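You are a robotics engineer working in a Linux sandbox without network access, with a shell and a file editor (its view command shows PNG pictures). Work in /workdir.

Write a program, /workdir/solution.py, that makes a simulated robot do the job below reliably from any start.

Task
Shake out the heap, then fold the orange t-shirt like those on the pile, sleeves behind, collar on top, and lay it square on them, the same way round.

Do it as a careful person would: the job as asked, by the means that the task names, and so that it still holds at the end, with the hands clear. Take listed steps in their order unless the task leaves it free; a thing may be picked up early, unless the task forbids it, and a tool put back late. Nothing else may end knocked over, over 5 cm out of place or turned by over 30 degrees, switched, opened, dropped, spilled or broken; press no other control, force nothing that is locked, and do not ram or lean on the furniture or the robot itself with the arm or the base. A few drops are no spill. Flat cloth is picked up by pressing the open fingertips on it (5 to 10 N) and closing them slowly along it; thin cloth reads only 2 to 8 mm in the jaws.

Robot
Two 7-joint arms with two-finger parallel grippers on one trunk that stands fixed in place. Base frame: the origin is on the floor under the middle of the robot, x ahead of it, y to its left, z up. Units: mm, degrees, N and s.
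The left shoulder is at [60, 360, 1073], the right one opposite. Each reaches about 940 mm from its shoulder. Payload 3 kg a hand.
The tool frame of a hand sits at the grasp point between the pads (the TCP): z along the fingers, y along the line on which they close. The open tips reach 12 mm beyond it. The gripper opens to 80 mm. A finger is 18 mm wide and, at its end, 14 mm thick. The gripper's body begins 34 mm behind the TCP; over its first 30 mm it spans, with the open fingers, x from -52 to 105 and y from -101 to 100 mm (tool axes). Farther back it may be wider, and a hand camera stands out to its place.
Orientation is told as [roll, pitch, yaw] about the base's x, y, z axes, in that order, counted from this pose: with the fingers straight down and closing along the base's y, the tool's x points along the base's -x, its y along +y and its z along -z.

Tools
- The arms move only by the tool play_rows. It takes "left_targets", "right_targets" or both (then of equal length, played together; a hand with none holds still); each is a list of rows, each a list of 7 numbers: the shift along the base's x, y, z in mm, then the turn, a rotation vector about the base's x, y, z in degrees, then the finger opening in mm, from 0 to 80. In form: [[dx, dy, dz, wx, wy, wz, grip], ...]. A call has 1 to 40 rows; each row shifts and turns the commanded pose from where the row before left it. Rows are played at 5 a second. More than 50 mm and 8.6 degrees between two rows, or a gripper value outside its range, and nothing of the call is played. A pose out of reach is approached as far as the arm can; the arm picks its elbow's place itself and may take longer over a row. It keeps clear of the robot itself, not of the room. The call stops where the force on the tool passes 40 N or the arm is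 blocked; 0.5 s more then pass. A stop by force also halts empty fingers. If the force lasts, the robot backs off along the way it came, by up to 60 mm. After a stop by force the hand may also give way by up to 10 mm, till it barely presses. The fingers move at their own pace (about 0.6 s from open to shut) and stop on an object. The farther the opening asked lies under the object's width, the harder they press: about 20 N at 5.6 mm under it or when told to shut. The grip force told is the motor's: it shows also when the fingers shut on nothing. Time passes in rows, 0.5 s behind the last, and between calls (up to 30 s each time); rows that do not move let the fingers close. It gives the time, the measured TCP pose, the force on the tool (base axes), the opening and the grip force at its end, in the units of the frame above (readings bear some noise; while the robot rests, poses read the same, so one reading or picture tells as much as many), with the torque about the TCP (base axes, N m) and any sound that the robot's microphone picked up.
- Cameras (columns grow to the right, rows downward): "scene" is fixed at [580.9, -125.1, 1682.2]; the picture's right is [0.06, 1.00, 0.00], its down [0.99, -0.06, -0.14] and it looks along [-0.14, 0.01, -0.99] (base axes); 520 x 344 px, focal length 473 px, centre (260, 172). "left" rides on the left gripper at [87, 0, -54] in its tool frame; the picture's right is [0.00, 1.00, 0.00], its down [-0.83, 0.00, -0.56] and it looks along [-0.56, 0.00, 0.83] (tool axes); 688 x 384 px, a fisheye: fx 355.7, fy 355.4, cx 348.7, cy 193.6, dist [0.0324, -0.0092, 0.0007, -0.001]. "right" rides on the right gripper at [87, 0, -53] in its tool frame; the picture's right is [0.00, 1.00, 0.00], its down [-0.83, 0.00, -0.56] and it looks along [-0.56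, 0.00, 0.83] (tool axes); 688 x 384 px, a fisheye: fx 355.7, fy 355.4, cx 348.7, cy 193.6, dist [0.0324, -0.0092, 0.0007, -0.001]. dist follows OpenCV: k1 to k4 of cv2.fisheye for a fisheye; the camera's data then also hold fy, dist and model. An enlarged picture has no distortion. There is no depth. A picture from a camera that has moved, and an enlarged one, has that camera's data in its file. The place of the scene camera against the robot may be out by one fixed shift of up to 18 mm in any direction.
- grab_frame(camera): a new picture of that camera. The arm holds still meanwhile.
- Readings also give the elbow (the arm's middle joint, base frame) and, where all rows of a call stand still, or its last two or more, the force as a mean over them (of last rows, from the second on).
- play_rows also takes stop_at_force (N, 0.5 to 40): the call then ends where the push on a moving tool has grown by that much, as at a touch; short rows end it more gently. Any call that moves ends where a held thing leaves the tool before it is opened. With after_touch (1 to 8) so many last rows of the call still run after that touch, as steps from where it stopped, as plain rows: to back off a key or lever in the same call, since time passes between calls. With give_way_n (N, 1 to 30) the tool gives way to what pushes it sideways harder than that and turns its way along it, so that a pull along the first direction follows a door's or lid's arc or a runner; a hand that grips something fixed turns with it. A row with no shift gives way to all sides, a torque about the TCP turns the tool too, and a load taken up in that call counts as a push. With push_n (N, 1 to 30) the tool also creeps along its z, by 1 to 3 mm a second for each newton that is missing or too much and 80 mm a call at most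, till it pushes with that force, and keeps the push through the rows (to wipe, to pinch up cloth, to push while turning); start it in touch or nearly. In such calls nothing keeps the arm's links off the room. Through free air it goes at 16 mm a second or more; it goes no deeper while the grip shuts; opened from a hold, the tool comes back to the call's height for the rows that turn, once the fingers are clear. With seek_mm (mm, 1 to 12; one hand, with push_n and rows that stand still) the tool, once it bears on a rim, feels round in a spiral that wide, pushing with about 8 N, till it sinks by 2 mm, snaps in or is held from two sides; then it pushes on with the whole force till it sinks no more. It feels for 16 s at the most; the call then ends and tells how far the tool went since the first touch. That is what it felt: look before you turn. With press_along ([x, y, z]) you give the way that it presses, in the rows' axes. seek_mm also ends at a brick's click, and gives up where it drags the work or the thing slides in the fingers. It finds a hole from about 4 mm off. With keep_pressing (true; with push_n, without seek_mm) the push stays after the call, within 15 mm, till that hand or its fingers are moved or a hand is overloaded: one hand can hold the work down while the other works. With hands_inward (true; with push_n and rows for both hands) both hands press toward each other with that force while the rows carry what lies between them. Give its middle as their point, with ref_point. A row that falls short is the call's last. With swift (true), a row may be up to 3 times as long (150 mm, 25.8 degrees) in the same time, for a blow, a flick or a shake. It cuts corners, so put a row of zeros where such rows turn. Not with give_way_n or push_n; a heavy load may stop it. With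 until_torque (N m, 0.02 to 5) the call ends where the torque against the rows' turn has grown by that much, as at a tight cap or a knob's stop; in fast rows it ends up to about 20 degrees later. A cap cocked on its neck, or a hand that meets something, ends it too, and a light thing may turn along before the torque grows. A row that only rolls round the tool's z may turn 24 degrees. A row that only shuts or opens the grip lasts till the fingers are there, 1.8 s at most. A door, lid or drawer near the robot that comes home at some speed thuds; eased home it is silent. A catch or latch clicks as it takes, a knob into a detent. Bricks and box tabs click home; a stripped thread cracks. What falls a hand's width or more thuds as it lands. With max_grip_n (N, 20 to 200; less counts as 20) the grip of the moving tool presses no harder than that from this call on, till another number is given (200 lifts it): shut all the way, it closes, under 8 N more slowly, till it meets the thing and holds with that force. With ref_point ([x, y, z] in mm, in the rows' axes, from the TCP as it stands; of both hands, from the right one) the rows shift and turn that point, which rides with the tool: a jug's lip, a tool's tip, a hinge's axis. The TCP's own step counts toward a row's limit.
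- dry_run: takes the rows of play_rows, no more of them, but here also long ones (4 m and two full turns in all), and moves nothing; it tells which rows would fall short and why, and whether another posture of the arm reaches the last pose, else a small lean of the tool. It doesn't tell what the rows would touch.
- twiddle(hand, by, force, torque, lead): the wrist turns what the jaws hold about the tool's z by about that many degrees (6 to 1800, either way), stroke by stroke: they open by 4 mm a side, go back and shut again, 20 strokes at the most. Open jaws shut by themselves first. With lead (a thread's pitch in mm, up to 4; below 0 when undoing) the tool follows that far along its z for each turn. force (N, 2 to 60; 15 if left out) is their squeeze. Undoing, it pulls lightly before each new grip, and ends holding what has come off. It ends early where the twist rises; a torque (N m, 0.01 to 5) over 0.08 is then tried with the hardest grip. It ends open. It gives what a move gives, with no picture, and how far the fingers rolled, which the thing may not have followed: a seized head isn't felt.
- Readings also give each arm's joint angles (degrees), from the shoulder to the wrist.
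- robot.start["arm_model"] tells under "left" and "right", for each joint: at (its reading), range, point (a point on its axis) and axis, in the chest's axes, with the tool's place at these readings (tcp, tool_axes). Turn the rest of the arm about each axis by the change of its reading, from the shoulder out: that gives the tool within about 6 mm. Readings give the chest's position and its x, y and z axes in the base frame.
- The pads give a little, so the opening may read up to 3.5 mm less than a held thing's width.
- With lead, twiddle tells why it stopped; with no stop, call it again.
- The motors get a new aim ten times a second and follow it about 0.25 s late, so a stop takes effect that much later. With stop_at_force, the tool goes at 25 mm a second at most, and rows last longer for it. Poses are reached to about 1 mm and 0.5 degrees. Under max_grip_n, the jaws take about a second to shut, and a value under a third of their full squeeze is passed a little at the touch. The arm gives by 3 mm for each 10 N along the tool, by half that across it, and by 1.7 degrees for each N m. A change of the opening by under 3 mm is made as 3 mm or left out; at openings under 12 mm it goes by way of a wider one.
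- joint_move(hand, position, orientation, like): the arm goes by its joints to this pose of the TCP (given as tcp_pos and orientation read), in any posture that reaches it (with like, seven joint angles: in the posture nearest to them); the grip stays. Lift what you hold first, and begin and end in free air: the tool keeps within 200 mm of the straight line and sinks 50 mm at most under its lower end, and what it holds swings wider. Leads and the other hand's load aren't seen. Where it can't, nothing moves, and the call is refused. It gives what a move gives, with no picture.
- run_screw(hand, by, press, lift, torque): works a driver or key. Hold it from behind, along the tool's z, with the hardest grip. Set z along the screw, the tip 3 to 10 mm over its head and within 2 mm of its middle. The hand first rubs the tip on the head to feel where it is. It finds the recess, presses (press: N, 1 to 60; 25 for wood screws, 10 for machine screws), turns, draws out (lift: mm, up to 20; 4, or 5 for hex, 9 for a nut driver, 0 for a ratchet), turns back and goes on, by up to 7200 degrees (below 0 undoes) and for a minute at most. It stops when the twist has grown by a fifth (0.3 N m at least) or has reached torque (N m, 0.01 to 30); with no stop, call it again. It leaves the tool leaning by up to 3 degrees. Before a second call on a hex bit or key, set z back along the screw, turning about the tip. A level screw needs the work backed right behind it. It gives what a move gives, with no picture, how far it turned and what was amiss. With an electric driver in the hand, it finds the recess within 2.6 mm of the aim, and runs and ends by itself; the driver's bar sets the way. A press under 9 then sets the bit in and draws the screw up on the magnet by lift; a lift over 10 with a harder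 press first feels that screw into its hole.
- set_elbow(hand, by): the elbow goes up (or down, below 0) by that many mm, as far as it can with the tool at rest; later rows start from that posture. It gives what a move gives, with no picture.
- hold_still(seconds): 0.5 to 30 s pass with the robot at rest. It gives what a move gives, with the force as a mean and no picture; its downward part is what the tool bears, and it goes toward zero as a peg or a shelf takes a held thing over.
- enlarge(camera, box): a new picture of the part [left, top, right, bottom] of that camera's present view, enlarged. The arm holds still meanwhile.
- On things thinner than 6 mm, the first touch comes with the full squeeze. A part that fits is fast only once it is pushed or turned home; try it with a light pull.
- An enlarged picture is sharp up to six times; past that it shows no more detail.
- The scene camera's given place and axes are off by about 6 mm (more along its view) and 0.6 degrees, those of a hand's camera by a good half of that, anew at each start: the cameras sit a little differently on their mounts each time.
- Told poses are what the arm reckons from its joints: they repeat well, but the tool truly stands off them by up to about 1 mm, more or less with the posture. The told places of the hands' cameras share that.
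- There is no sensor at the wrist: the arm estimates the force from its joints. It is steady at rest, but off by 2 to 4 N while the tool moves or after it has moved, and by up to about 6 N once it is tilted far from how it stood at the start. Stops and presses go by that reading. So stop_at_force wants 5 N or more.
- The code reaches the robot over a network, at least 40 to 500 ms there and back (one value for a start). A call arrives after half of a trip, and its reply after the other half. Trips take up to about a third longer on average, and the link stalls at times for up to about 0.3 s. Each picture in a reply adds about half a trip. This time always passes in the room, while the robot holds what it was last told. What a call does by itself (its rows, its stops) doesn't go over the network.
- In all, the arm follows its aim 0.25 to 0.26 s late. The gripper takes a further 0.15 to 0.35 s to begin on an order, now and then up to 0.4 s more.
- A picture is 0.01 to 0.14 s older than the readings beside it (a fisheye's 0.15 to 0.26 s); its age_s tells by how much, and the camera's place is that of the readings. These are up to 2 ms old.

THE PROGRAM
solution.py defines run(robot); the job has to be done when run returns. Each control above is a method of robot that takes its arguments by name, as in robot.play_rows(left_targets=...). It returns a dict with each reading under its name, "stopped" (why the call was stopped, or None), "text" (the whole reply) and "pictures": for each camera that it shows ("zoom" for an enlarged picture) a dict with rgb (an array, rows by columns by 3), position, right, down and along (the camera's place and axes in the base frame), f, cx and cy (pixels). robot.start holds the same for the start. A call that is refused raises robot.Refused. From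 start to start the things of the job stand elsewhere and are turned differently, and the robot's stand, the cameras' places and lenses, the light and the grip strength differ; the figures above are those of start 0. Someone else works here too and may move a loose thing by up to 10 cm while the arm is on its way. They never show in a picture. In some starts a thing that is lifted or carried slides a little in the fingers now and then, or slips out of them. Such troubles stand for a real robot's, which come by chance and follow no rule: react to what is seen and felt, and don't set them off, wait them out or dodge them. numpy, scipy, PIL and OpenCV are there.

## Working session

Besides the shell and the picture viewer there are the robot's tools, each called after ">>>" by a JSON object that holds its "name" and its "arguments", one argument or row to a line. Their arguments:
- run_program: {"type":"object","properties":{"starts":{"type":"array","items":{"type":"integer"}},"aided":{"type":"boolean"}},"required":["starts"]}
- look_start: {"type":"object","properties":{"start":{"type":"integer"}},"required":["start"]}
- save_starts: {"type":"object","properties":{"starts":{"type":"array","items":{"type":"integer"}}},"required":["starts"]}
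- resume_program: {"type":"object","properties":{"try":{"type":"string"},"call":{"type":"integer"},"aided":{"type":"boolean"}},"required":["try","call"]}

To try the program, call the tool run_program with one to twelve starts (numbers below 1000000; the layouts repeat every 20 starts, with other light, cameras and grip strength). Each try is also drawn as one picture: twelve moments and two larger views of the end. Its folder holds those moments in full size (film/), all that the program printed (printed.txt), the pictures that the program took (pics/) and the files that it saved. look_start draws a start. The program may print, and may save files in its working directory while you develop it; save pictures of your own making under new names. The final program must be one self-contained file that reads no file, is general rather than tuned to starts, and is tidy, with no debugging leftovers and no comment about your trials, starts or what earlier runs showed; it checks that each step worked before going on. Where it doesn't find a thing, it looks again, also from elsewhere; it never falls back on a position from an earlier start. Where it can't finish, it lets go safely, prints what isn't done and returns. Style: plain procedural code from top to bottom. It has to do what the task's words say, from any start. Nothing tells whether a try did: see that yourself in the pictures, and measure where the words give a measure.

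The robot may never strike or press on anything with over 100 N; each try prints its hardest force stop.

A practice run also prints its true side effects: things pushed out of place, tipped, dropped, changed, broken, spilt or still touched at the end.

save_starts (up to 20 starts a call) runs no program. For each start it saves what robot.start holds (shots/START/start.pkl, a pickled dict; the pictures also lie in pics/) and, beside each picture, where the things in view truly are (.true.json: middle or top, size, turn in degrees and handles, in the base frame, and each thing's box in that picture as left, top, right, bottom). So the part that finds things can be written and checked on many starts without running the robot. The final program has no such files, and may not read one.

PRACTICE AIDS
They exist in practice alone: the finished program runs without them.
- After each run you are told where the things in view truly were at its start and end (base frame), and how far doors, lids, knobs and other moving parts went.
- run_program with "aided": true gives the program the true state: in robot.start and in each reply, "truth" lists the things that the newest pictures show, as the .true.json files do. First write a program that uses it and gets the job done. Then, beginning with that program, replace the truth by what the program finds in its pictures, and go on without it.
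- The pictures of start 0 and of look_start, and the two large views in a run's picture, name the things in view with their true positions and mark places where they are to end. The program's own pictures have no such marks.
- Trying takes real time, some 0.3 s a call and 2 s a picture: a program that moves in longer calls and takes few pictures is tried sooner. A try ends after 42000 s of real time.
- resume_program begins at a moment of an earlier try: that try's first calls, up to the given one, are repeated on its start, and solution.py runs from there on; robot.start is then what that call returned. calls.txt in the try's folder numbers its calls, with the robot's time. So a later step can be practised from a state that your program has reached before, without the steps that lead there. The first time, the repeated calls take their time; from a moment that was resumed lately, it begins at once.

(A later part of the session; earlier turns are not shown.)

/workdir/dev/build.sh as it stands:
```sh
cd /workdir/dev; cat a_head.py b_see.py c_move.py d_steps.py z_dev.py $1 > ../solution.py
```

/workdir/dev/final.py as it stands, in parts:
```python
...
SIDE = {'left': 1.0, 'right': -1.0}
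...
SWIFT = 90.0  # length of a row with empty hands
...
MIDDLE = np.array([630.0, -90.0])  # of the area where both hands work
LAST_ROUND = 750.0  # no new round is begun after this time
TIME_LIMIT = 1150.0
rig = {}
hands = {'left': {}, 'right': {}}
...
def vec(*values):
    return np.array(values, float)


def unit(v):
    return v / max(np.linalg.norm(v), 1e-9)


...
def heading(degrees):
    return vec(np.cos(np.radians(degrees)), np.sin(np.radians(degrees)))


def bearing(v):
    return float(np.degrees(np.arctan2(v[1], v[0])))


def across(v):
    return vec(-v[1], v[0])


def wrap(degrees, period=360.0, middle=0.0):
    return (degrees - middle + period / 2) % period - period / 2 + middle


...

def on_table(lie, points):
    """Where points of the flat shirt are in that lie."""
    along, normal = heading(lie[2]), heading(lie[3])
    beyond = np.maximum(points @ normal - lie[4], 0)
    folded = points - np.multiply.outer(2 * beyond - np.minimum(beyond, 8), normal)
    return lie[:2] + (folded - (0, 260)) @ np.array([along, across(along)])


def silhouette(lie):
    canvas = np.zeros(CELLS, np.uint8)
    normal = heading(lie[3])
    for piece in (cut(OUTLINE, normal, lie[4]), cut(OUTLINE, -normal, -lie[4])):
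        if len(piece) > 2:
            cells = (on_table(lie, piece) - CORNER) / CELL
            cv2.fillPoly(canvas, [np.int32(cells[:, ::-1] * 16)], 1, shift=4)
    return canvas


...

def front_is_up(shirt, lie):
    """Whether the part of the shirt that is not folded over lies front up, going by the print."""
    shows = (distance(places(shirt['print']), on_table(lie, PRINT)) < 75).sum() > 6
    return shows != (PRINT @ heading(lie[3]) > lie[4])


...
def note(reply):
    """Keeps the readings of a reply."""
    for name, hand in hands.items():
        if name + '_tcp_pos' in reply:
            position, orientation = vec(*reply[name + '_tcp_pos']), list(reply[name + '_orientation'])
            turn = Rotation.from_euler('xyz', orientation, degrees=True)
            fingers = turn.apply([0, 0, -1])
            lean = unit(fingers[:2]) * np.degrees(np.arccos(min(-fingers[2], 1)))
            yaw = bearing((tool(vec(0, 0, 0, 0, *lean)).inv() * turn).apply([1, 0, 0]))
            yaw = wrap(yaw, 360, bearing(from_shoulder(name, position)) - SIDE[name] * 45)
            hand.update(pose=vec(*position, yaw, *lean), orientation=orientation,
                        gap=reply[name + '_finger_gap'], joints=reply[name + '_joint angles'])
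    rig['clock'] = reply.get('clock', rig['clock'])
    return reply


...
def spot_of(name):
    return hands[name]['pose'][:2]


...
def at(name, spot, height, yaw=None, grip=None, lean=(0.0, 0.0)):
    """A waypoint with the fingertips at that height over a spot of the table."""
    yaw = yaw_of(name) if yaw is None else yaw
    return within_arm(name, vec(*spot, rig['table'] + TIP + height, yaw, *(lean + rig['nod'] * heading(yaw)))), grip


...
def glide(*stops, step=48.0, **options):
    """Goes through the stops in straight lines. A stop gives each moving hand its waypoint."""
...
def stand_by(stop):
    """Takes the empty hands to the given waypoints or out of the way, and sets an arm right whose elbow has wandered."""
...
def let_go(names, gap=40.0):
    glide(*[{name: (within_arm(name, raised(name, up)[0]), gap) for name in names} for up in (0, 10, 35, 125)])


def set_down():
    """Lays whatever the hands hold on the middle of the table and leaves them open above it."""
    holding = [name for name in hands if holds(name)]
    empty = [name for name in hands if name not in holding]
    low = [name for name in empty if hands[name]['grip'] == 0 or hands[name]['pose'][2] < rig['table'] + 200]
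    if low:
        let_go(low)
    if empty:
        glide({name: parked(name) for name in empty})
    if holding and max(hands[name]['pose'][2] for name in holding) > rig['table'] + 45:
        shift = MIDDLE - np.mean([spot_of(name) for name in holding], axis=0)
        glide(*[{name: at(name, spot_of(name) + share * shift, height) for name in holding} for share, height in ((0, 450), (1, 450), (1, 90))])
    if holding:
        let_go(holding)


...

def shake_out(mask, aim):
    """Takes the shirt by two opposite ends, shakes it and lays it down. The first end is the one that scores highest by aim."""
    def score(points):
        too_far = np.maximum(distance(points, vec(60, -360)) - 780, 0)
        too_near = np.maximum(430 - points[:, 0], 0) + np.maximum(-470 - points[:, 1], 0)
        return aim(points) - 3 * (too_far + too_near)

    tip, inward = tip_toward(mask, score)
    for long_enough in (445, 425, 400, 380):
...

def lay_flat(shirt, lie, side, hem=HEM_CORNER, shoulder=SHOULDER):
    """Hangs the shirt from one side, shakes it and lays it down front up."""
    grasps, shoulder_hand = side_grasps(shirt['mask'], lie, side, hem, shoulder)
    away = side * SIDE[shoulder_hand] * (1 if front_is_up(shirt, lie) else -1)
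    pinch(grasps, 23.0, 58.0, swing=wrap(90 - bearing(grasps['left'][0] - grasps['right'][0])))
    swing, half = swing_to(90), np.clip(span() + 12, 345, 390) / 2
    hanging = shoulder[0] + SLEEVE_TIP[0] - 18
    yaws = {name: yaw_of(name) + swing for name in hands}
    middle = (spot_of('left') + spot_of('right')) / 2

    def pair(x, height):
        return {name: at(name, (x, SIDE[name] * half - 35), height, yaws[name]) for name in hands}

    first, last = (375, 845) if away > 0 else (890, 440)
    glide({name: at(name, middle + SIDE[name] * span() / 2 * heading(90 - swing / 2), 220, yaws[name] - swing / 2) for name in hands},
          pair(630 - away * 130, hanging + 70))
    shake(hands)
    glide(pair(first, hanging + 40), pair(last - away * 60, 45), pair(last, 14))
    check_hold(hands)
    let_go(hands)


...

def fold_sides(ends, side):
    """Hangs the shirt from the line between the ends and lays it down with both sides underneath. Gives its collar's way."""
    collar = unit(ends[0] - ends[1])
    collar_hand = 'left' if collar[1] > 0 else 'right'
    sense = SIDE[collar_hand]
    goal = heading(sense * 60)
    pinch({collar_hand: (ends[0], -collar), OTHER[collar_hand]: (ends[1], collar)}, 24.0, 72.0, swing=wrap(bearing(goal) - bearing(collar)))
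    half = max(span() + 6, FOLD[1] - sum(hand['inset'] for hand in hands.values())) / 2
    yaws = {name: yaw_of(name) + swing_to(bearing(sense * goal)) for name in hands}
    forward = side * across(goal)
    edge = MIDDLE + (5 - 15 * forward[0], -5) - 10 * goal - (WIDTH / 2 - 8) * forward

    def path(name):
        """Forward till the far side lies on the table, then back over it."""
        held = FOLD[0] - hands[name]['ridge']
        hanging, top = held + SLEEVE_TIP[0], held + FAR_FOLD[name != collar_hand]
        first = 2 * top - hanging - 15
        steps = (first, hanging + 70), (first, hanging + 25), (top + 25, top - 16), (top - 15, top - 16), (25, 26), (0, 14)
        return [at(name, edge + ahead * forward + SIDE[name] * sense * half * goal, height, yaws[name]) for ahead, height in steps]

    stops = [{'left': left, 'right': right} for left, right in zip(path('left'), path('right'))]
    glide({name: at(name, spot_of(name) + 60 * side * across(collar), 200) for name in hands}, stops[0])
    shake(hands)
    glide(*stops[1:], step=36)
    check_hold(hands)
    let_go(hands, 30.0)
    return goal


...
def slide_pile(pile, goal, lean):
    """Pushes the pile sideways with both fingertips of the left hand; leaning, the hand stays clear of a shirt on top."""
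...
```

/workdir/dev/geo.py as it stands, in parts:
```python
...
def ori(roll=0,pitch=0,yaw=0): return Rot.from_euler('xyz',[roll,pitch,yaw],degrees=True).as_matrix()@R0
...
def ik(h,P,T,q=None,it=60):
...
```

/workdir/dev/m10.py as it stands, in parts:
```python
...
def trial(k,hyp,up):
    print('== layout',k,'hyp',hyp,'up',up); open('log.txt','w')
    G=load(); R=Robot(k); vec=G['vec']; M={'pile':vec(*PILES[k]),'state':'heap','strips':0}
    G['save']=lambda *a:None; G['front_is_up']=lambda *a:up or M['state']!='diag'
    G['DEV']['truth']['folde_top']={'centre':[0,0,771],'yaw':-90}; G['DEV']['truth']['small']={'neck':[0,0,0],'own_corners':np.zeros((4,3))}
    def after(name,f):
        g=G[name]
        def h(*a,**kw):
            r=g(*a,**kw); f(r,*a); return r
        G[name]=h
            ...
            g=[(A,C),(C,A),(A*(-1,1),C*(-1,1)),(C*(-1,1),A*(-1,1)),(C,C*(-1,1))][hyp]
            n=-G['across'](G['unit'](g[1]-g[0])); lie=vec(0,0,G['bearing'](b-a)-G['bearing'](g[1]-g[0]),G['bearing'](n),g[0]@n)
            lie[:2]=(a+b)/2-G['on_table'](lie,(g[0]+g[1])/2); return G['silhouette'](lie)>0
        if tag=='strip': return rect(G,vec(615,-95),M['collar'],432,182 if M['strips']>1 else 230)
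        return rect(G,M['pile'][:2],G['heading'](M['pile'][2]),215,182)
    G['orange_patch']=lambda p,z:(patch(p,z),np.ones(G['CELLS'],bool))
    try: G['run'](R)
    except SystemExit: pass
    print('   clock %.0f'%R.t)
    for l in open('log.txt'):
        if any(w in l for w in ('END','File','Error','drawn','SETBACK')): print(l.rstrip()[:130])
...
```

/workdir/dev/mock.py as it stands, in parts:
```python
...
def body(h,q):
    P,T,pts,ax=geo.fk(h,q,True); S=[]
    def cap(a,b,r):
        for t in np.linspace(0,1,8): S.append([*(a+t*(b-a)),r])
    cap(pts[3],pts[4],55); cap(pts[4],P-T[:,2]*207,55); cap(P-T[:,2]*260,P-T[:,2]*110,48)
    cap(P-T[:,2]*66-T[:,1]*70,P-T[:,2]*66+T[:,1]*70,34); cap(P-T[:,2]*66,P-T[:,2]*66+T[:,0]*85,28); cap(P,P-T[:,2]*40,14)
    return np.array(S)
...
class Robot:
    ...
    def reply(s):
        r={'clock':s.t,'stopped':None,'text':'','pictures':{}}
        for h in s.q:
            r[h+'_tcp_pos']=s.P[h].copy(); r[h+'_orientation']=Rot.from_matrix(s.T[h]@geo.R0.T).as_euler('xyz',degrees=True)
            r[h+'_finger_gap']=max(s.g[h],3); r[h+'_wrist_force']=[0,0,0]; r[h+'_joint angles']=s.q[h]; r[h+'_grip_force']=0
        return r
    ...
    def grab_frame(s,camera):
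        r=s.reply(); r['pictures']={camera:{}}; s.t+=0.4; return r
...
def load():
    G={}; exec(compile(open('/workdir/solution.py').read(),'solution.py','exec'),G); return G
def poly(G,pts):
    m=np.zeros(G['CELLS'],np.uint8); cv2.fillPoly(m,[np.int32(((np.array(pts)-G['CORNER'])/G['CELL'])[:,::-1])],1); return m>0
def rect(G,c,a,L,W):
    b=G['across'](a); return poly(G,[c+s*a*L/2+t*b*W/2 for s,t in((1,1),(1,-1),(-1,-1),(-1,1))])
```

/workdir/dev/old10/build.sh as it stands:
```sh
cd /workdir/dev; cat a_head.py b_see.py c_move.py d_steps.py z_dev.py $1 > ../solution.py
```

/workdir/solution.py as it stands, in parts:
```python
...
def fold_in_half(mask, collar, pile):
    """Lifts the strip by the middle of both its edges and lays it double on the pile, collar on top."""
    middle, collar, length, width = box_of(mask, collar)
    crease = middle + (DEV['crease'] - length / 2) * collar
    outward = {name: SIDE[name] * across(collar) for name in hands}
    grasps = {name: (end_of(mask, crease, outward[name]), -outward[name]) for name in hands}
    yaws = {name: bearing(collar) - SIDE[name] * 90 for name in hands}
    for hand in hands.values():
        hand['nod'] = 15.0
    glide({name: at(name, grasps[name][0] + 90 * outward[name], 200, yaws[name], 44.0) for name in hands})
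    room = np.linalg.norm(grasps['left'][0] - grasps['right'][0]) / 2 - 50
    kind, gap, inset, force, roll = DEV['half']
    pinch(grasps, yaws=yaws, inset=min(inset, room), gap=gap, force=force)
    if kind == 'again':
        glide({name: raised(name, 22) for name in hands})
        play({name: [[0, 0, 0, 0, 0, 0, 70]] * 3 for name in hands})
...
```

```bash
    glide(stop(0, 45, 190), stop(0, 30, 60))
    glide(stop(0, 30, 9), stop_at_force=15)
    glide(*[stop(share, 0, 9 + 7 * share) for share in np.linspace(0, 1, 5)], step=22)
    glide(stop(1, 30, 18), stop(1, 45, 190))


def draw_pile_near():
    """Finds the pile, feels how high it is and slides it to where both hands reach over it."""
    pile = locate_pile(rig.get('place', (600, 420)))
    rig['pile'] = feel('left', pile[:2], 110, 5)
    pile = locate_pile(pile)
    rig.setdefault('home', pile)
    for _ in range(4):
        goal = within_reach(pile)
        if distance(goal[:2], pile[:2]) < 22:
            return pile
        slide_pile(pile, goal, 0)
        pile = locate_pile(goal)
    raise Setback('the pile could not be slid within reach')


def push_pile_home():
    """Pushes the pile back to where it lay, with whatever lies on it."""
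    home = rig.get('home')
    for attempt in range(4):
        if home is None or distance(rig['place'][:2], home[:2]) < (28 if attempt else 12):
            return
        shift = (home - rig['place'])[:2]
        if attempt == 3 or abs(unit(shift) @ heading(rig['place'][2])) > 0.85:
            break
        try:
            slide_pile(rig['place'], home, 45 if shift[1] > 0 else 0)
        except Setback as setback:
            recover(setback)
        picture = view_near(home)
        try:
            middle, collar = find_pile(picture, rig['table'] + rig['pile'] - 6)[:2]
        except Setback:
            middle, collar = box_of(find_shirt(picture, rig['table'] + rig['pile'] + 18)['mask'], heading(home[2]))[:2]
        rig['place'] = vec(*middle, bearing(collar))
    if distance(rig['place'][:2], home[:2]) > 40:
        raise Setback('the pile is not back in its place')


def clear_pile():
    """Moves the shirt back to the middle of the table if it lies on or by the pile."""
    for attempt in range(5):
        points = places(look(20)['mask'])
        if distance(points, rig['place'][:2]).min() > 150:
            return locate_pile(rig['place'])
        try:
            points = places(shrunk(find_shirt(view_near(points.mean(0)), rig['table'] + rig['pile'])['mask'], 12))
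            spot = min(points, key=lambda point: distance(point, rig['place'][:2] + 15 * attempt * heading(140 * attempt)), default=rig['place'][:2])
            pinch({'left': (spot, heading(-50))}, 0.0, 70.0, level=rig['pile'] + 5)
            set_down()
        except Setback as setback:
            recover(setback)
    raise Setback('the shirt could not be taken off the pile')


# ---------------------------------------------------------------- folding in half

def fold_in_half(mask, strip, pile):
    """Lifts the strip by the middle of both its edges and lays it double on the pile, collar on top."""
    collar, way = strip['collar'], heading(pile[2])
    crease = strip['middle'] + (CREASE - strip['length'] / 2) * collar
    outward = {name: SIDE[name] * across(collar) for name in hands}
    grasps = {name: (end_of(mask, crease, outward[name]), -outward[name]) for name in hands}
    yaws = {name: bearing(-outward[name]) for name in hands}
    yaws = {name: wrap(yaws[name], 360, -SIDE[name] * 90) for name in hands}
    rig['nod'] = NOD
    glide({name: at(name, grasps[name][0] + 90 * outward[name], 200, yaws[name], 44.0) for name in hands})
    pinch(grasps, 27.0, 64.0, yaws=yaws, thickness=5.7)  # both layers, or the side folds would open
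    half, crease = span() / 2 + 2, (spot_of('left') + spot_of('right')) / 2
    swing = wrap(pile[2] - bearing(collar))

    def lifted(share):
        """That share of the turn toward the pile's direction is made."""
        return {name: at(name, crease + SIDE[name] * half * heading(bearing(collar) + 90 + share * swing), 200 + 110 * min(3 * share, 1),
                         yaws[name] + share * swing, lean=ROLL[0] * heading(yaws[name] + share * swing)) for name in hands}

    def draped(share, lift=0.0):
        """That share of the cloth still hangs, the rest lies on the pile."""
        stop = {}
        late = max(1 - share / 0.5, 0)
        for name, hand in hands.items():
            hanging = share * (LENGTH - CREASE - 4 - hand['ridge'])
            spot = pile[:2] + (1.03 * hanging + hand['ridge'] - 111) * way + SIDE[name] * (half + late * ROLL[2]) * across(way)
            lean = PITCH[name] * way + (ROLL[0] + late * (ROLL[1] - ROLL[0])) * heading(yaws[name] + swing)
            stop[name] = at(name, spot, rig['pile'] + lift + np.hypot(hanging, 18), yaws[name] + swing, lean=lean)
        return stop

    glide(*[lifted(share) for share in np.linspace(0, 1, 4)], step=35)
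    glide(draped(1, 45), step=40)
    call('hold_still', seconds=1.2)
    check_hold(hands)
    glide(*[draped(share) for share in np.linspace(1, 0, 9)], step=34)
    check_hold(hands)
    let_go(hands, 34.0)
    glide({name: at(name, spot_of(name) + SIDE[name] * 110 * heading(65), 260) for name in hands})


def flaws_on_pile():
    """What is amiss with the folded shirt, held against the pile's place and size."""
    pile, way = rig['place'], heading(rig['place'][2])
    fold = measure_fold(find_shirt(view_near(pile), rig['table'] + rig['pile'] + 18), way)
    excess = vec(fold['length'], fold['width']) - rig['size']
    offset = (fold['middle'] - pile[:2]) @ np.array([way, across(way)]).T
    checks = {'its size is not that of the pile': np.abs(excess).max() < 25,
              'its edges are not over those of the pile': (np.abs(offset) + np.abs(excess) / 2).max() < 24,
              'it lies askew': abs(wrap(bearing(fold['collar']) - pile[2])) < 7,
              'it is not square': fold['fill'] > 0.9,
              'it is not smooth': fold['wrinkles'] < 3.3,
              'its collar is not in the middle on top': fold['print'][0] < -10 and abs(fold['print'][1]) < 18}
    return [flaw for flaw, passed in checks.items() if not passed]


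def lay_on_pile(shirt, strip):
    """Folds the strip onto the pile and gives what is amiss then."""
    try:
        fold_in_half(shirt['mask'], strip, draw_pile_near())
        return flaws_on_pile()
    except Setback as setback:
        recover(setback)
        return ['it is not folded onto the pile']


def run(robot):
    rig.clear()
    rig.update(robot=robot, clock=0.0, nod=0.0, table=740.0, pile=40.0)  # both heights are rough till they are felt
    note(robot.start)
    for hand in hands.values():
        hand['grip'] = 80.0
    flaws = ['it is not folded']
    try:
        stand_by({})
        rig['table'] += min(feel('right', (600, -380), 110, -80), feel('left', (600, 170), 110, -80))
        while flaws and rig['clock'] < LAST_ROUND:
            if 'home' in rig:
                print('%.0f s: folding again, since %s' % (rig['clock'], ' and '.join(flaws)))
                clear_pile()
                flaws = ['it is not folded']
                push_pile_home()
            flaws = lay_on_pile(*make_strip())
    except Setback as setback:
        flaws.append(str(setback))
        recover(setback)
    try:
        push_pile_home()
        flaws = flaws or flaws_on_pile()
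        stand_by({})
    except Setback as setback:
        flaws.append(str(setback))
        recover(setback)
    print('Not done with the shirt: %s.' % '; '.join(flaws) if flaws else 'The shirt lies folded on the pile.')
E
python3 -c "
import pickle;s=pickle.load(open('/workdir/shots/0/start.pkl','rb'));print({k:(type(v).__name__) for k,v in s['pictures']['left'].items()})"; grep -n "stop_at_force\|feel" /workdir/runs/014_start*/log.txt | head -5 | cut -c1-200
```

```text
{'position': 'ndarray', 'right': 'ndarray', 'down': 'ndarray', 'along': 'ndarray', 'f': 'float', 'cx': 'float', 'cy': 'float', 'fy': 'float', 'dist': 'ndarray', 'model': 'str', 'age_s': 'float', 'rgb': 'ndarray'}
```

```bash
cd /workdir/dev; python3 - <<'E'
s=open('final.py').read()
def rep(a,b):
    global s
    assert s.count(a)==1,a
    s=s.replace(a,b)
rep("""def set_down():
    \"\"\"Lays whatever the hands hold on the middle of the table and leaves them open above it.\"\"\"
""","""def carry_to_middle(names):
    shift = MIDDLE - np.mean([spot_of(name) for name in names], axis=0)
    glide(*[{name: at(name, spot_of(name) + share * shift, height) for name in names} for share, height in ((0, 450), (1, 450), (1, 90))])


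def set_down():
    \"\"\"Lays whatever the hands hold on the table and leaves them open above it.\"\"\"
""")
rep("""        shift = MIDDLE - np.mean([spot_of(name) for name in holding], axis=0)
        glide(*[{name: at(name, spot_of(name) + share * shift, height) for name in holding} for share, height in ((0, 450), (1, 450), (1, 90))])
""","""        carry_to_middle(holding)
""")
rep("""level=rig['pile'] + 5)
            set_down()
""","""level=rig['pile'] + 5)
            carry_to_middle(['left'])
            let_go(['left'])
""")
rep("""        shift = (home - rig['place'])[:2]
        if attempt == 3 or abs(unit(shift) @ heading(rig['place'][2])) > 0.85:
            break
        try:
            slide_pile(rig['place'], home, 45 if shift[1] > 0 else 0)
""","""        if attempt == 3 or unit((home - rig['place'])[:2]) @ heading(rig['place'][2] + 90) < 0.5:
            break
        try:
            slide_pile(rig['place'], home, 45)
""")
rep("""    yaws = {name: bearing(-outward[name]) for name in hands}
    yaws = {name: wrap(yaws[name], 360, -SIDE[name] * 90) for name in hands}
""","""    yaws = {name: bearing(collar) - SIDE[name] * 90 for name in hands}
""")
rep("""        stand_by({})
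        rig['table'] +=""","""        rig['table'] +=""")
open('final.py','w').write(s)
E
cat > z_dev.py <<'E'


# ---------------------------------------------------------------- dev
import pickle, time, traceback, sys
DEV = {'n': 0, 't0': time.time(), 'truth': {}, 'tag': 'start', 'round': 0}
STARTS = {0: [627, 122, 1006], 1: [618, 158, 1015], 2: [581, 116, 1105], 3: [679, 44, 1062], 4: [407, 55, 1051], 5: [478, 78, 1003], 6: [664, 152, 1054], 7: [561, 141, 1084], 8: [522, 151, 1047], 9: [581, 108, 1013], 10: [534, 130, 1033], 11: [478, 81, 1011], 12: [526, 98, 1112], 13: [678, 135, 1110], 14: [629, 152, 1067], 15: [407, 56, 1072], 16: [536, 118, 1042], 17: [596, 154, 1105], 18: [630, 117, 1096], 19: [538, 139, 1008]}

def fmt(x):
    if isinstance(x, (np.ndarray, list, tuple)):
        return '[' + ','.join(fmt(y) for y in x) + ']'
    if isinstance(x, (float, np.floating)):
        return '%.3f' % x if 0 < abs(x) < 1 else ('%.1f' % x if abs(x) < 100 else '%.0f' % x)
    return str(x)

def real():
    return time.time() - DEV['t0']

def log(*a):
    with open('log.txt', 'a') as f:
        f.write('%4.0f %5.1f ' % (real(), rig.get('clock', 0)) + ' '.join(fmt(x) for x in a) + '\n')

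def hook(name, before=None, after=None):
    f = globals()[name]
    def g(*a, **k):
        if before: before(*a, **k)
        r = f(*a, **k)
        if after:
            q = after(r, *a, **k)
            if q is not None: return q
        return r
    globals()[name] = g

def noted(reply, *a):
    global LAST_ROUND, TIME_LIMIT
    DEV['last'] = reply
    for t in reply.get('truth') or []:
        DEV['truth'][t['name'][:5] + ('_top' if t['name'].startswith('folded') and t['centre'][2] > 765 else '')] = t
    if real() > DEV['no_round']: LAST_ROUND = 0
    if real() > DEV['no_step']: TIME_LIMIT = 0
hook('note', after=noted)

_play = play
def play(rows, **options):
    f = sys._getframe(1); who = []
    while f and len(who) < 3 and f.f_code.co_name != 'run':
        if f.f_code.co_name != 'g': who.append(f.f_code.co_name)
        f = f.f_back
    want = {n: hands[n]['pose'][:3] + np.sum(np.array(rows[n], float)[:, :3], 0) for n in rows}
    try:
        _play(rows, **options)
    except Setback as e:
        if 'feel' not in who: log('   STOP', '<'.join(who), str(e), *[(n[0], hands[n]['pose'][:3]) for n in rows])
        raise
    r = DEV['last']
    log('   ', '<'.join(who), *['%s %s miss %.0f gap %.1f F %s J %s' % (n[0].upper(), fmt(hands[n]['pose'][:3]), np.linalg.norm(want[n] - hands[n]['pose'][:3]), hands[n]['gap'], fmt(np.round(r[n + '_wrist_force']).astype(int)), fmt(np.round(r[n + '_joint angles']).astype(int))) for n in rows])

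def save(p, tag):
    DEV['n'] += 1
    pickle.dump((p, dict(DEV['truth'])), open('%02d_%s.pkl' % (DEV['n'], tag), 'wb'))
    t = DEV['truth'].get('small', {})
    log('pic', DEV['n'], tag, *[t.get(k) for k in ('own_corners', 'neck', 'lies_open', 'top_z')])

def peek(tag, cams):
    for c in cams:
        save(note(rig['robot'].grab_frame(camera=c))['pictures'][c], tag + '_' + c)

def stage(tag, then=None):
    def before(*a, **k):
        DEV['tag'] = tag; log('STAGE', tag)
    def after(*a, **k):
        if then: DEV['tag'] = then
    return dict(before=before, after=after)

def truth_pile():
    P = DEV['truth'].get('folde_top')
    return P and vec(*P['centre'][:2], P['yaw'] + 90)

def measured(m, shirt, collar):
    t = DEV['truth'].get('small')
    frame = np.array([m['collar'], across(m['collar'])])
    log('strip' if m['length'] > 300 else 'packet', np.round(m['middle']).astype(int), round(bearing(m['collar'])), 'L,W', round(m['length']), round(m['width']), 'fill', m['fill'], 'wr', m['wrinkles'], 'boat', np.round(m['print']), 'top', t and t['top_z'])
    if t: log('true', 'neck', np.round((vec(*t['neck'][:2]) - m['middle']) @ frame.T).astype(int), np.round((np.array(t['own_corners'])[:, :2] - m['middle']) @ frame.T).astype(int))
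    if m['length'] < 300 and t:
        P = truth_pile(); w = heading(P[2])
        log('on', np.round((m['middle'] - P[:2]) @ np.array([w, across(w)]).T).astype(int), round(bearing(m['collar']) - P[2]), 'pile', P)

hook('picture_from', after=lambda p, name: save(p, DEV['tag']))
hook('press_and_close', after=lambda r, grasps, yaws, inset, gap, force, level: log('PINCH', DEV['tag'], inset, gap, force, *[(n[0], hands[n]['gap']) for n in grasps]))
hook('recover', before=lambda s: log('SETBACK', str(s)))
hook('feel', after=lambda r, *a: log('felt', r))
hook('fit_lie', after=lambda r, m: log('lie', *r))
hook('fold_line', after=lambda r, m, l, s: log('line', s, r[1]))
hook('locate_pile', after=lambda r, s: log('located', r, rig['size'], truth_pile()))
hook('measure_fold', after=measured)
hook('strip_is_neat', after=lambda r, *a: log('neat', r))
hook('shake_out', **stage('heap', 'spread'))
hook('lay_flat', **stage('side', 'spread'))
hook('open_strip', **stage('relay', 'spread'))
hook('fold_sides', **stage('sides', 'strip'))
hook('draw_pile_near', **stage('pile'))
hook('fold_in_half', **stage('half', 'placed'))
hook('clear_pile', **stage('off'))
hook('push_pile_home', **stage('back', 'end'))
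hook('push_pile_home', after=lambda r: log('home', rig.get('home'), rig.get('place'), truth_pile()))

def judged(flaws):
    log('flaws', flaws)
    if DEV['tag'] == 'placed':
        pile = rig['place']
        glide({'left': (vec(*(pile[:2] - (110, 150)), 960, 35, 8, 6), 80.0)}, step=SWIFT)
        peek('slant', ['left'])
        if real() < DEV['redo']: return flaws + ['dev']
hook('flaws_on_pile', after=judged)

def new_round():
    DEV['round'] += 1
    variant(DEV['v'], DEV['round'] - 1)
hook('make_strip', before=new_round)

_run = run
def run(robot):
    p = np.array(robot.start['left_tcp_pos'])
    DEV['v'] = min(STARTS, key=lambda k: np.linalg.norm(p - STARTS[k]))
    try:
        _run(robot)
    except Exception:
        log('END', traceback.format_exc()[-900:])
        print('CRASH', traceback.format_exc()[-400:])
E
cat > e11.py <<'E'

ORDER = [0, 2, 3, 9, 1, 17, 13, 5, 7, 11, 12, 14, 4, 10, 6, 18, 8, 15, 16, 19]
DEV.update(redo=4300, no_round=5200, no_step=7600)
def variant(v, r):
    global ROLL
    ROLL = [(15.0, 15.0, 0.0), (15.0, 3.0, 3.0), (11.0, 7.0, 2.0)][(ORDER.index(v) + r) % 3]
    log('variant', ROLL)
E
echo 'cd /workdir/dev; cat final.py z_dev.py $1 > ../solution.py' > build.sh; sh build.sh e11.py
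cat > m11.py <<'E'
from mock import *
D='/tmp/mock%d'%os.getpid(); os.makedirs(D,exist_ok=True); os.chdir(D)
PILES={0:(594,464,24),1:(597,464,-29),2:(650,445,-2),3:(632,390,32),4:(624,480,-19),5:(629,476,-18),6:(630,390,25),7:(643,456,-21),8:(625,437,27),9:(593,415,-9),10:(621,396,21),11:(563,382,-2),13:(647,392,9),17:(604,434,26),18:(624,391,11)}
import arms,mock
mock.body=lambda h,q:arms.body(h,q)[0]
def jm(s,hand,position,orientation,like):
    s.P[hand]=np.array(position,float); s.T[hand]=geo.ori(*orientation); s.q[hand]=geo.ik(hand,s.P[hand],s.T[hand],like)[0]; return s.reply()
Robot.joint_move=jm
_pr=Robot.play_rows
def pr(s,left_targets=None,right_targets=None,**o):
    if o.get('stop_at_force')==6:
        h='left' if left_targets else 'right'; s.P[h][2]=752+44*(s.P[h][1]>230); s.t+=5
        r=s.reply(); r['stopped']='touch'; return r
    s.floor=754.6+44*(s.M['state']=='packet')
    r=_pr(s,left_targets,right_targets,**o)
    for h in s.q: r[h+'_finger_gap']=max(s.g[h],7)
    return r
Robot.play_rows=pr
def trial(k,hyp,up):
    print('== layout',k,'hyp',hyp,'up',up); open('log.txt','w')
    G=load(); R=Robot(k); vec=G['vec']; M=R.M={'pile':vec(*PILES[k]),'state':'heap','strips':0}
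    G['save']=lambda *a:None; G['front_is_up']=lambda *a:up or M['state']!='diag'
    def after(name,f):
        g=G[name]
        def h(*a,**kw):
            r=g(*a,**kw); f(r,*a); return r
        G[name]=h
    after('slide_pile',lambda r,p,g,l:M.update(pile=g)); after('shake_out',lambda *a:M.update(state='diag')); after('lay_flat',lambda *a:M.update(state='flat'))
    after('fold_sides',lambda r,*a:M.update(state='strip',collar=r,strips=M['strips']+1)); after('fold_in_half',lambda *a:M.update(state='packet'))
    def off(*a): M.update(state='heap'); G['DEV']['redo']=0
    after('carry_to_middle',off)
    def fp(*a):
        if M['state']=='packet': raise G['Setback']('hidden')
        return (M['pile'][:2],G['heading'](M['pile'][2]),213,177)
    G['find_pile']=fp
    def patch():
        f=sys._getframe(2); tag=M['state']
        if tag=='heap':
            if f.f_code.co_name!='shake_out': return poly(G,[(520,-200),(700,-240),(710,-80),(560,-30)]),None
            e=G['spot_of']('right'); d=G['unit'](vec(470,190)-e); M['n']=M.get('n',0)+1; L=490 if M['n']>1 else 400
            return poly(G,[e,e+300*d+60*G['across'](d),e+L*d,e+300*d-60*G['across'](d)]),None
        if tag=='flat': return G['silhouette'](vec(635,-25+(44,-44)[hyp%2],(0,180)[hyp%2],(0,180)[k//2%2],128))>0,None
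        if tag=='diag':
            a,b=vec(440,215),vec(440,-255); A,C=vec(145,15),vec(-235,310)
            g=[(A,C),(C,A),(A*(-1,1),C*(-1,1)),(C*(-1,1),A*(-1,1)),(C,C*(-1,1))][hyp]
            n=-G['across'](G['unit'](g[1]-g[0])); lie=vec(0,0,G['bearing'](b-a)-G['bearing'](g[1]-g[0]),G['bearing'](n),g[0]@n)
            lie[:2]=(a+b)/2-G['on_table'](lie,(g[0]+g[1])/2); return G['silhouette'](lie)>0,None
        if tag=='strip': return rect(G,vec(615,-95),M['collar'],428,186 if M['strips']>1 else 230),vec(615,-95)+60*M['collar']
        w=G['heading'](M['pile'][2]); return rect(G,M['pile'][:2],w,215,182),M['pile'][:2]-35*w
    def fs(p,z):
        m,c=patch()
        return {'mask':m,'print':rect(G,c,vec(1,0),55,55) if c is not None else m&False,'light':np.zeros(G['CELLS'],np.float32)}
    G['find_shirt']=fs
    G['run'](R)
    print('   clock %.0f'%R.t)
    for l in open('log.txt'):
        if any(w in l for w in (' END','File','Error','flaws','SETBACK','felt'))and 'miss' not in l: print(l.rstrip()[:130])
for k in map(int,sys.argv[1:]): trial(k,k%4 if k%3 else (k+1)%4,k%2)
E
(timeout 500 python3 m11.py 3 1 11 > /tmp/ma.txt 2>&1 &) ; timeout 500 python3 m11.py 0 2 7 > /tmp/mb.txt 2>&1; sleep 8; cat /tmp/ma.txt /tmp/mb.txt
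```

```text
== layout 3 hyp 0 up 1
235 s: folding again, since dev
The shirt lies folded on the pile.
   clock 441
   0   8.4 felt -2.0
   0  16.6 felt -2.0
   5 188.6 felt 44.0
   5 232.8 flaws []
   9 376.7 felt 44.0
   9 421.1 flaws []
   9 438.8 flaws []
== layout 1 hyp 1 up 1
233 s: folding again, since dev
The shirt lies folded on the pile.
   clock 440
   0   8.2 felt -2.0
   0  16.2 felt -2.0
   5 187.6 felt 44.0
   5 231.2 flaws []
   9 376.1 felt 44.0
   9 419.7 flaws []
   9 437.8 flaws []
== layout 11 hyp 3 up 1
235 s: folding again, since dev
The shirt lies folded on the pile.
   clock 441
   0   8.4 felt -2.0
   0  16.6 felt -2.0
   5 188.4 felt 44.0
   5 233.2 flaws []
   8 377.1 felt 44.0
   9 421.7 flaws []
   9 438.8 flaws []
== layout 0 hyp 1 up 0
235 s: folding again, since dev
The shirt lies folded on the pile.
   clock 444
   0   8.2 felt -2.0
   0  16.2 felt -2.0
   5 188.0 felt 44.0
   5 233.2 flaws []
   8 378.1 felt 44.0
   9 423.1 flaws []
   9 441.2 flaws []
== layout 2 hyp 2 up 0
236 s: folding again, since dev
The shirt lies folded on the pile.
   clock 445
   0   8.2 felt -2.0
   0  16.4 felt -2.0
   5 188.8 felt 44.0
   5 234.2 flaws []
   9 379.3 felt 44.0
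   9 424.3 flaws []
   9 442.2 flaws []
== layout 7 hyp 3 up 1
235 s: folding again, since dev
The shirt lies folded on the pile.
   clock 444
   0   8.2 felt -2.0
   0  16.4 felt -2.0
   5 188.2 felt 44.0
   5 232.6 flaws []
   8 378.1 felt 44.0
   9 422.7 flaws []
   9 441.4 flaws []
```

```bash
cd /workdir; cat > /tmp/q.py <<'E'
import glob,pickle,numpy as np
G={}; exec(open('/workdir/dev/final.py').read(),G)
for k in [0,3,1,17,4,18,8]:
    for f,g in zip(sorted(glob.glob(f'/workdir/runs/015_start{k}/*_strip.pkl')),sorted(glob.glob(f'/workdir/runs/015_start{k}/*_placed.pkl'))):
        p,T=pickle.load(open(f,'rb')); q,U=pickle.load(open(g,'rb'))
        s=G['find_shirt'](p,750); c=np.array(T['small']['neck'][:2])-G['places'](s['mask']).mean(0); m=G['measure_fold'](s,c)
        piles=sorted(h for h in glob.glob(f'/workdir/runs/015_start{k}/*_pile.pkl') if h<g)
        mid,col,*size=G['find_pile'](pickle.load(open(piles[-1],'rb'))[0],776)
        G['rig'].update(table=738,pile=44,place=np.r_[mid,G['bearing'](col)],size=np.array(size)); G['view_near']=lambda s:q
        print(k,G['strip_is_neat'](m,0),np.round(m['print']),round(m['wrinkles'],1),G['flaws_on_pile']())
E
python3 /tmp/q.py
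```

```text
0 True [61. 13.] 1.7 ['its size is not that of the pile', 'its edges are not over those of the pile']
0 False [ 57. -30.] 3.2 ['its size is not that of the pile', 'its edges are not over those of the pile', 'it is not square', 'it is not smooth', 'its collar is not in the middle on top']
3 True [64.  9.] 1.9 ['its size is not that of the pile']
1 True [60. -4.] 1.8 []
17 True [ 64. -10.] 2.3 ['it is not smooth']
4 False [65.  9.] 4.0 ['its size is not that of the pile', 'it is not square']
18 True [61.  5.] 2.1 []
8 False [60. -3.] 2.2 ['its edges are not over those of the pile']
```

>>> {"name": "run_program", "arguments": {
  "starts": [20,22,23,29,21,37,33,25,27,31,32,34],
  "aided": true
}}

```text
start 20: the program ran to its end; ended at 442 s after 203 calls; force stops 2, the hardest at 40 N; side effects: none; picture: runs/016_start20/film.png
truly, at the start (base frame, mm): small t-shirt middle [612.0, -149.0, 772.0], its own corners (two of the hem, then the upper outer ends) [[691.0, -145.0, 741.0], [619.0, -154.0, 741.0], [563.0, -51.0, 741.0], [667.0, -226.0, 741.0]], the middle of its top edge [528.0, -127.0, 745.0], 20% lying open
truly, at the end (base frame, mm): small t-shirt middle [563.0, 473.0, 796.0], its own corners (two of the hem, then the upper outer ends) [[621.0, 528.0, 790.0], [669.0, 459.0, 790.0], [611.0, 505.0, 800.0], [618.0, 492.0, 792.0]], the middle of its top edge [648.0, 545.0, 783.0], 30% lying open; purple towel middle [908.0, 522.0, 758.0], its own corners [[886.0, 590.0, 743.0], [816.0, 443.0, 743.0], [1026.0, 425.0, 743.0], [906.0, 577.0, 788.0]], 32% lying open
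175 s: folding again, since its size is not that of the pile and it is not square and dev
Not done with the shirt: its size is not that of the pile; its edges are not over those of the pile.

start 22: the program ran to its end; ended at 493 s after 204 calls; force stops 1, the hardest at 51 N; side effects: none; picture: runs/016_start22/film.png
truly, at the start (base frame, mm): small t-shirt middle [612.0, -149.0, 772.0], its own corners (two of the hem, then the upper outer ends) [[691.0, -145.0, 741.0], [619.0, -154.0, 741.0], [563.0, -51.0, 741.0], [667.0, -226.0, 741.0]], the middle of its top edge [528.0, -127.0, 745.0], 20% lying open; folded t-shirt middle [650.0, 445.0, 771.0], turned -92.0 degrees; folded t-shirt middle [661.0, 435.0, 750.0], turned -95.0 degrees
truly, at the end (base frame, mm): small t-shirt middle [640.0, 455.0, 795.0], its own corners (two of the hem, then the upper outer ends) [[715.0, 499.0, 795.0], [730.0, 363.0, 792.0], [697.0, 470.0, 799.0], [710.0, 477.0, 795.0]], the middle of its top edge [753.0, 478.0, 781.0], 30% lying open; folded t-shirt middle [636.0, 448.0, 771.0], turned -89.0 degrees; folded t-shirt middle [650.0, 440.0, 750.0], turned -88.0 degrees; purple towel middle [908.0, 522.0, 758.0], its own corners [[886.0, 590.0, 743.0], [816.0, 443.0, 743.0], [1026.0, 425.0, 743.0], [906.0, 577.0, 788.0]], 32% lying open
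198 s: folding again, since its size is not that of the pile and it is not square and dev
Not done with the shirt: its size is not that of the pile; its edges are not over those of the pile.

start 23: the program ran to its end; ended at 406 s after 158 calls; force stops 0; side effects: none; picture: runs/016_start23/film.png
truly, at the start (base frame, mm): small t-shirt middle [612.0, -149.0, 772.0], its own corners (two of the hem, then the upper outer ends) [[691.0, -145.0, 741.0], [619.0, -154.0, 741.0], [563.0, -51.0, 741.0], [667.0, -226.0, 741.0]], the middle of its top edge [528.0, -127.0, 745.0], 20% lying open; folded t-shirt middle [632.0, 390.0, 771.0], turned -58.0 degrees; folded t-shirt middle [644.0, 386.0, 750.0], turned -60.0 degrees
truly, at the end (base frame, mm): small t-shirt middle [616.0, 390.0, 796.0], its own corners (two of the hem, then the upper outer ends) [[626.0, 474.0, 794.0], [716.0, 402.0, 792.0], [641.0, 439.0, 787.0], [665.0, 444.0, 784.0]], the middle of its top edge [728.0, 436.0, 776.0], 32% lying open; folded t-shirt middle [618.0, 387.0, 771.0], turned -55.0 degrees; folded t-shirt middle [633.0, 381.0, 750.0], turned -55.0 degrees; purple towel middle [908.0, 523.0, 758.0], its own corners [[886.0, 590.0, 743.0], [816.0, 443.0, 743.0], [1026.0, 425.0, 743.0], [906.0, 577.0, 788.0]], 32% lying open
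Not done with the shirt: its size is not that of the pile; its collar is not in the middle on top.

start 29: the program ran to its end; ended at 503 s after 197 calls; force stops 1, the hardest at 40 N; side effects: none; picture: runs/016_start29/film.png
truly, at the start (base frame, mm): small t-shirt middle [615.0, -153.0, 775.0], its own corners (two of the hem, then the upper outer ends) [[608.0, -197.0, 741.0], [588.0, -147.0, 742.0], [606.0, -37.0, 741.0], [673.0, -193.0, 741.0]], the middle of its top edge [616.0, -124.0, 797.0], 18% lying open
truly, at the end (base frame, mm): small t-shirt middle [669.0, -104.0, 747.0], its own corners (two of the hem, then the upper outer ends) [[630.0, 135.0, 742.0], [529.0, 65.0, 744.0], [781.0, -159.0, 741.0], [717.0, -211.0, 746.0]], the middle of its top edge [755.0, -281.0, 742.0], 55% lying open; folded t-shirt middle [593.0, 415.0, 771.0], turned -99.0 degrees; folded t-shirt middle [602.0, 400.0, 750.0], turned -101.0 degrees; purple towel middle [908.0, 523.0, 758.0], its own corners [[886.0, 590.0, 743.0], [816.0, 443.0, 743.0], [1026.0, 425.0, 743.0], [906.0, 577.0, 788.0]], 32% lying open
495 s: its sides could not be folded neatly
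Not done with the shirt: it is not folded; its sides could not be folded neatly.

start 21: the program ran to its end; ended at 459 s after 182 calls; force stops 2, the hardest at 57 N; side effects: none; picture: runs/016_start21/film.png
truly, at the start (base frame, mm): small t-shirt middle [615.0, -153.0, 775.0], its own corners (two of the hem, then the upper outer ends) [[608.0, -197.0, 741.0], [588.0, -147.0, 742.0], [605.0, -38.0, 741.0], [673.0, -193.0, 741.0]], the middle of its top edge [616.0, -124.0, 797.0], 18% lying open; folded t-shirt middle [597.0, 463.0, 771.0], turned -119.0 degrees; folded t-shirt middle [601.0, 456.0, 750.0], turned -121.0 degrees
truly, at the end (base frame, mm): small t-shirt middle [600.0, 477.0, 796.0], its own corners (two of the hem, then the upper outer ends) [[679.0, 477.0, 787.0], [650.0, 411.0, 791.0], [646.0, 450.0, 798.0], [645.0, 431.0, 807.0]], the middle of its top edge [699.0, 418.0, 783.0], 29% lying open; folded t-shirt middle [599.0, 467.0, 771.0], turned -117.0 degrees; folded t-shirt middle [605.0, 460.0, 750.0], turned -118.0 degrees; purple towel middle [908.0, 522.0, 758.0], its own corners [[886.0, 590.0, 743.0], [816.0, 443.0, 743.0], [1026.0, 425.0, 743.0], [906.0, 577.0, 788.0]], 32% lying open
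Not done with the shirt: it is not smooth.

start 37: the program ran to its end; ended at 326 s after 139 calls; force stops 1, the hardest at 58 N; side effects: none; picture: runs/016_start37/film.png
truly, at the start (base frame, mm): small t-shirt middle [615.0, -127.0, 775.0], its own corners (two of the hem, then the upper outer ends) [[622.0, -83.0, 741.0], [642.0, -133.0, 742.0], [624.0, -243.0, 741.0], [557.0, -87.0, 741.0]], the middle of its top edge [614.0, -157.0, 796.0], 18% lying open
truly, at the end (base frame, mm): small t-shirt middle [577.0, 428.0, 795.0], its own corners (two of the hem, then the upper outer ends) [[640.0, 499.0, 789.0], [699.0, 426.0, 788.0], [604.0, 477.0, 807.0], [644.0, 416.0, 787.0]], the middle of its top edge [669.0, 496.0, 783.0], 29% lying open; folded t-shirt middle [588.0, 426.0, 771.0], turned -62.0 degrees; folded t-shirt middle [604.0, 418.0, 750.0], turned -62.0 degrees; purple towel middle [908.0, 522.0, 758.0], its own corners [[886.0, 590.0, 743.0], [816.0, 443.0, 743.0], [1026.0, 425.0, 743.0], [906.0, 577.0, 788.0]], 32% lying open
Not done with the shirt: its size is not that of the pile.

start 33: the program ran to its end; ended at 516 s after 201 calls; force stops 1, the hardest at 40 N; side effects: none; picture: runs/016_start33/film.png
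truly, at the start (base frame, mm): small t-shirt middle [618.0, -131.0, 772.0], its own corners (two of the hem, then the upper outer ends) [[539.0, -135.0, 741.0], [611.0, -126.0, 741.0], [667.0, -229.0, 741.0], [563.0, -54.0, 741.0]], the middle of its top edge [702.0, -153.0, 745.0], 21% lying open; folded t-shirt middle [647.0, 392.0, 771.0], turned -81.0 degrees; folded t-shirt middle [660.0, 392.0, 750.0], turned -83.0 degrees
truly, at the end (base frame, mm): small t-shirt middle [738.0, -9.0, 747.0], its own corners (two of the hem, then the upper outer ends) [[616.0, -217.0, 742.0], [837.0, -225.0, 744.0], [791.0, 67.0, 741.0], [548.0, 78.0, 746.0]], the middle of its top edge [768.0, 185.0, 742.0], 76% lying open; folded t-shirt middle [647.0, 392.0, 771.0], turned -81.0 degrees; folded t-shirt middle [660.0, 392.0, 750.0], turned -83.0 degrees; purple towel middle [908.0, 523.0, 758.0], its own corners [[886.0, 590.0, 743.0], [816.0, 443.0, 743.0], [1026.0, 425.0, 743.0], [906.0, 577.0, 788.0]], 32% lying open
508 s: its sides could not be folded neatly
Not done with the shirt: it is not folded; its sides could not be folded neatly.

start 25: the program ran to its end; ended at 570 s after 243 calls; force stops 0; side effects: none; picture: runs/016_start25/film.png
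truly, at the start (base frame, mm): small t-shirt middle [618.0, -131.0, 772.0], its own corners (two of the hem, then the upper outer ends) [[539.0, -136.0, 741.0], [611.0, -127.0, 741.0], [667.0, -229.0, 741.0], [563.0, -54.0, 741.0]], the middle of its top edge [702.0, -153.0, 745.0], 21% lying open
truly, at the end (base frame, mm): small t-shirt middle [551.0, -37.0, 746.0], its own corners (two of the hem, then the upper outer ends) [[441.0, 224.0, 750.0], [604.0, 12.0, 750.0], [430.0, -221.0, 757.0], [750.0, 85.0, 744.0]], the middle of its top edge [670.0, -167.0, 742.0], 66% lying open; folded t-shirt middle [623.0, 483.0, 771.0], turned -107.0 degrees; folded t-shirt middle [631.0, 468.0, 750.0], turned -107.0 degrees; purple towel middle [908.0, 522.0, 758.0], its own corners [[886.0, 590.0, 743.0], [816.0, 443.0, 743.0], [1026.0, 425.0, 743.0], [906.0, 577.0, 788.0]], 32% lying open
242 s: folding again, since its size is not that of the pile and dev
402 s: a move was stopped: stopped in row 10 (left hand): the held thing left the tool; the commanded pose is now the measured one
563 s: its sides could not be folded neatly
Not done with the shirt: it is not folded; its sides could not be folded neatly.

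start 27: the program ran to its end; ended at 387 s after 158 calls; force stops 1, the hardest at 40 N; side effects: none; picture: runs/016_start27/film.png
truly, at the start (base frame, mm): small t-shirt middle [618.0, -131.0, 772.0], its own corners (two of the hem, then the upper outer ends) [[539.0, -136.0, 741.0], [611.0, -127.0, 741.0], [667.0, -229.0, 741.0], [563.0, -54.0, 741.0]], the middle of its top edge [702.0, -153.0, 745.0], 21% lying open
truly, at the end (base frame, mm): small t-shirt middle [633.0, 471.0, 796.0], its own corners (two of the hem, then the upper outer ends) [[737.0, 502.0, 787.0], [682.0, 395.0, 789.0], [688.0, 489.0, 808.0], [680.0, 437.0, 786.0]], the middle of its top edge [741.0, 452.0, 773.0], 28% lying open; folded t-shirt middle [619.0, 465.0, 771.0], turned -109.0 degrees; folded t-shirt middle [628.0, 451.0, 750.0], turned -108.0 degrees; purple towel middle [908.0, 522.0, 758.0], its own corners [[886.0, 590.0, 743.0], [816.0, 443.0, 743.0], [1026.0, 425.0, 743.0], [906.0, 577.0, 788.0]], 32% lying open
358 s: a move was stopped: stopped in row 8 (left hand): the force on the tool passed its limit at 40 N (the readings are from after the stop); the commanded pose is now the measured one
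Not done with the shirt: it is not square.

start 31: the program ran to its end; ended at 675 s after 258 calls; force stops 0; side effects: none; picture: runs/016_start31/film.png
truly, at the start (base frame, mm): small t-shirt middle [618.0, -131.0, 772.0], its own corners (two of the hem, then the upper outer ends) [[539.0, -136.0, 741.0], [611.0, -127.0, 741.0], [667.0, -229.0, 741.0], [563.0, -54.0, 741.0]], the middle of its top edge [702.0, -153.0, 745.0], 21% lying open; folded t-shirt middle [564.0, 382.0, 771.0], turned -92.0 degrees; folded t-shirt middle [574.0, 372.0, 750.0], turned -94.0 degrees
truly, at the end (base frame, mm): small t-shirt middle [512.0, -44.0, 753.0], its own corners (two of the hem, then the upper outer ends) [[548.0, 152.0, 742.0], [539.0, 135.0, 742.0], [582.0, -163.0, 741.0], [557.0, -9.0, 780.0]], the middle of its top edge [442.0, -206.0, 748.0], 48% lying open; folded t-shirt middle [564.0, 382.0, 771.0], turned -92.0 degrees; folded t-shirt middle [574.0, 372.0, 750.0], turned -94.0 degrees; purple towel middle [908.0, 522.0, 758.0], its own corners [[886.0, 590.0, 743.0], [816.0, 443.0, 743.0], [1026.0, 425.0, 743.0], [906.0, 577.0, 788.0]], 32% lying open
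551 s: the shirt does not hang out to its full length
664 s: its sides could not be folded neatly
Not done with the shirt: it is not folded; its sides could not be folded neatly.

start 32: the program ran to its end; ended at 387 s after 157 calls; force stops 1, the hardest at 43 N; side effects: none; picture: runs/016_start32/film.png
truly, at the start (base frame, mm): small t-shirt middle [612.0, -149.0, 772.0], its own corners (two of the hem, then the upper outer ends) [[691.0, -145.0, 741.0], [619.0, -154.0, 741.0], [563.0, -51.0, 741.0], [667.0, -226.0, 741.0]], the middle of its top edge [528.0, -127.0, 745.0], 20% lying open
truly, at the end (base frame, mm): small t-shirt middle [559.0, 479.0, 795.0], its own corners (two of the hem, then the upper outer ends) [[639.0, 507.0, 788.0], [645.0, 435.0, 787.0], [585.0, 488.0, 796.0], [609.0, 450.0, 809.0]], the middle of its top edge [668.0, 447.0, 783.0], 29% lying open; purple towel middle [908.0, 522.0, 758.0], its own corners [[886.0, 590.0, 743.0], [816.0, 443.0, 743.0], [1026.0, 425.0, 743.0], [906.0, 577.0, 788.0]], 32% lying open
Not done with the shirt: it is not smooth.

start 34: the program ran to its end; ended at 565 s after 240 calls; force stops 1, the hardest at 40 N; side effects: none; picture: runs/016_start34/film.png
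truly, at the start (base frame, mm): small t-shirt middle [612.0, -149.0, 772.0], its own corners (two of the hem, then the upper outer ends) [[691.0, -145.0, 741.0], [619.0, -154.0, 741.0], [563.0, -51.0, 741.0], [667.0, -226.0, 741.0]], the middle of its top edge [528.0, -127.0, 745.0], 20% lying open
truly, at the end (base frame, mm): small t-shirt middle [510.0, -45.0, 750.0], its own corners (two of the hem, then the upper outer ends) [[596.0, 126.0, 745.0], [497.0, 175.0, 742.0], [624.0, -87.0, 744.0], [621.0, -165.0, 747.0]], the middle of its top edge [442.0, -241.0, 742.0], 53% lying open; folded t-shirt middle [633.0, 510.0, 771.0], turned -101.0 degrees; folded t-shirt middle [642.0, 493.0, 750.0], turned -101.0 degrees; purple towel middle [908.0, 522.0, 758.0], its own corners [[886.0, 590.0, 743.0], [816.0, 443.0, 743.0], [1026.0, 425.0, 743.0], [906.0, 577.0, 788.0]], 32% lying open
241 s: folding again, since it is not square and it is not smooth and dev
555 s: its sides could not be folded neatly
Not done with the shirt: it is not folded; its sides could not be folded neatly.
```

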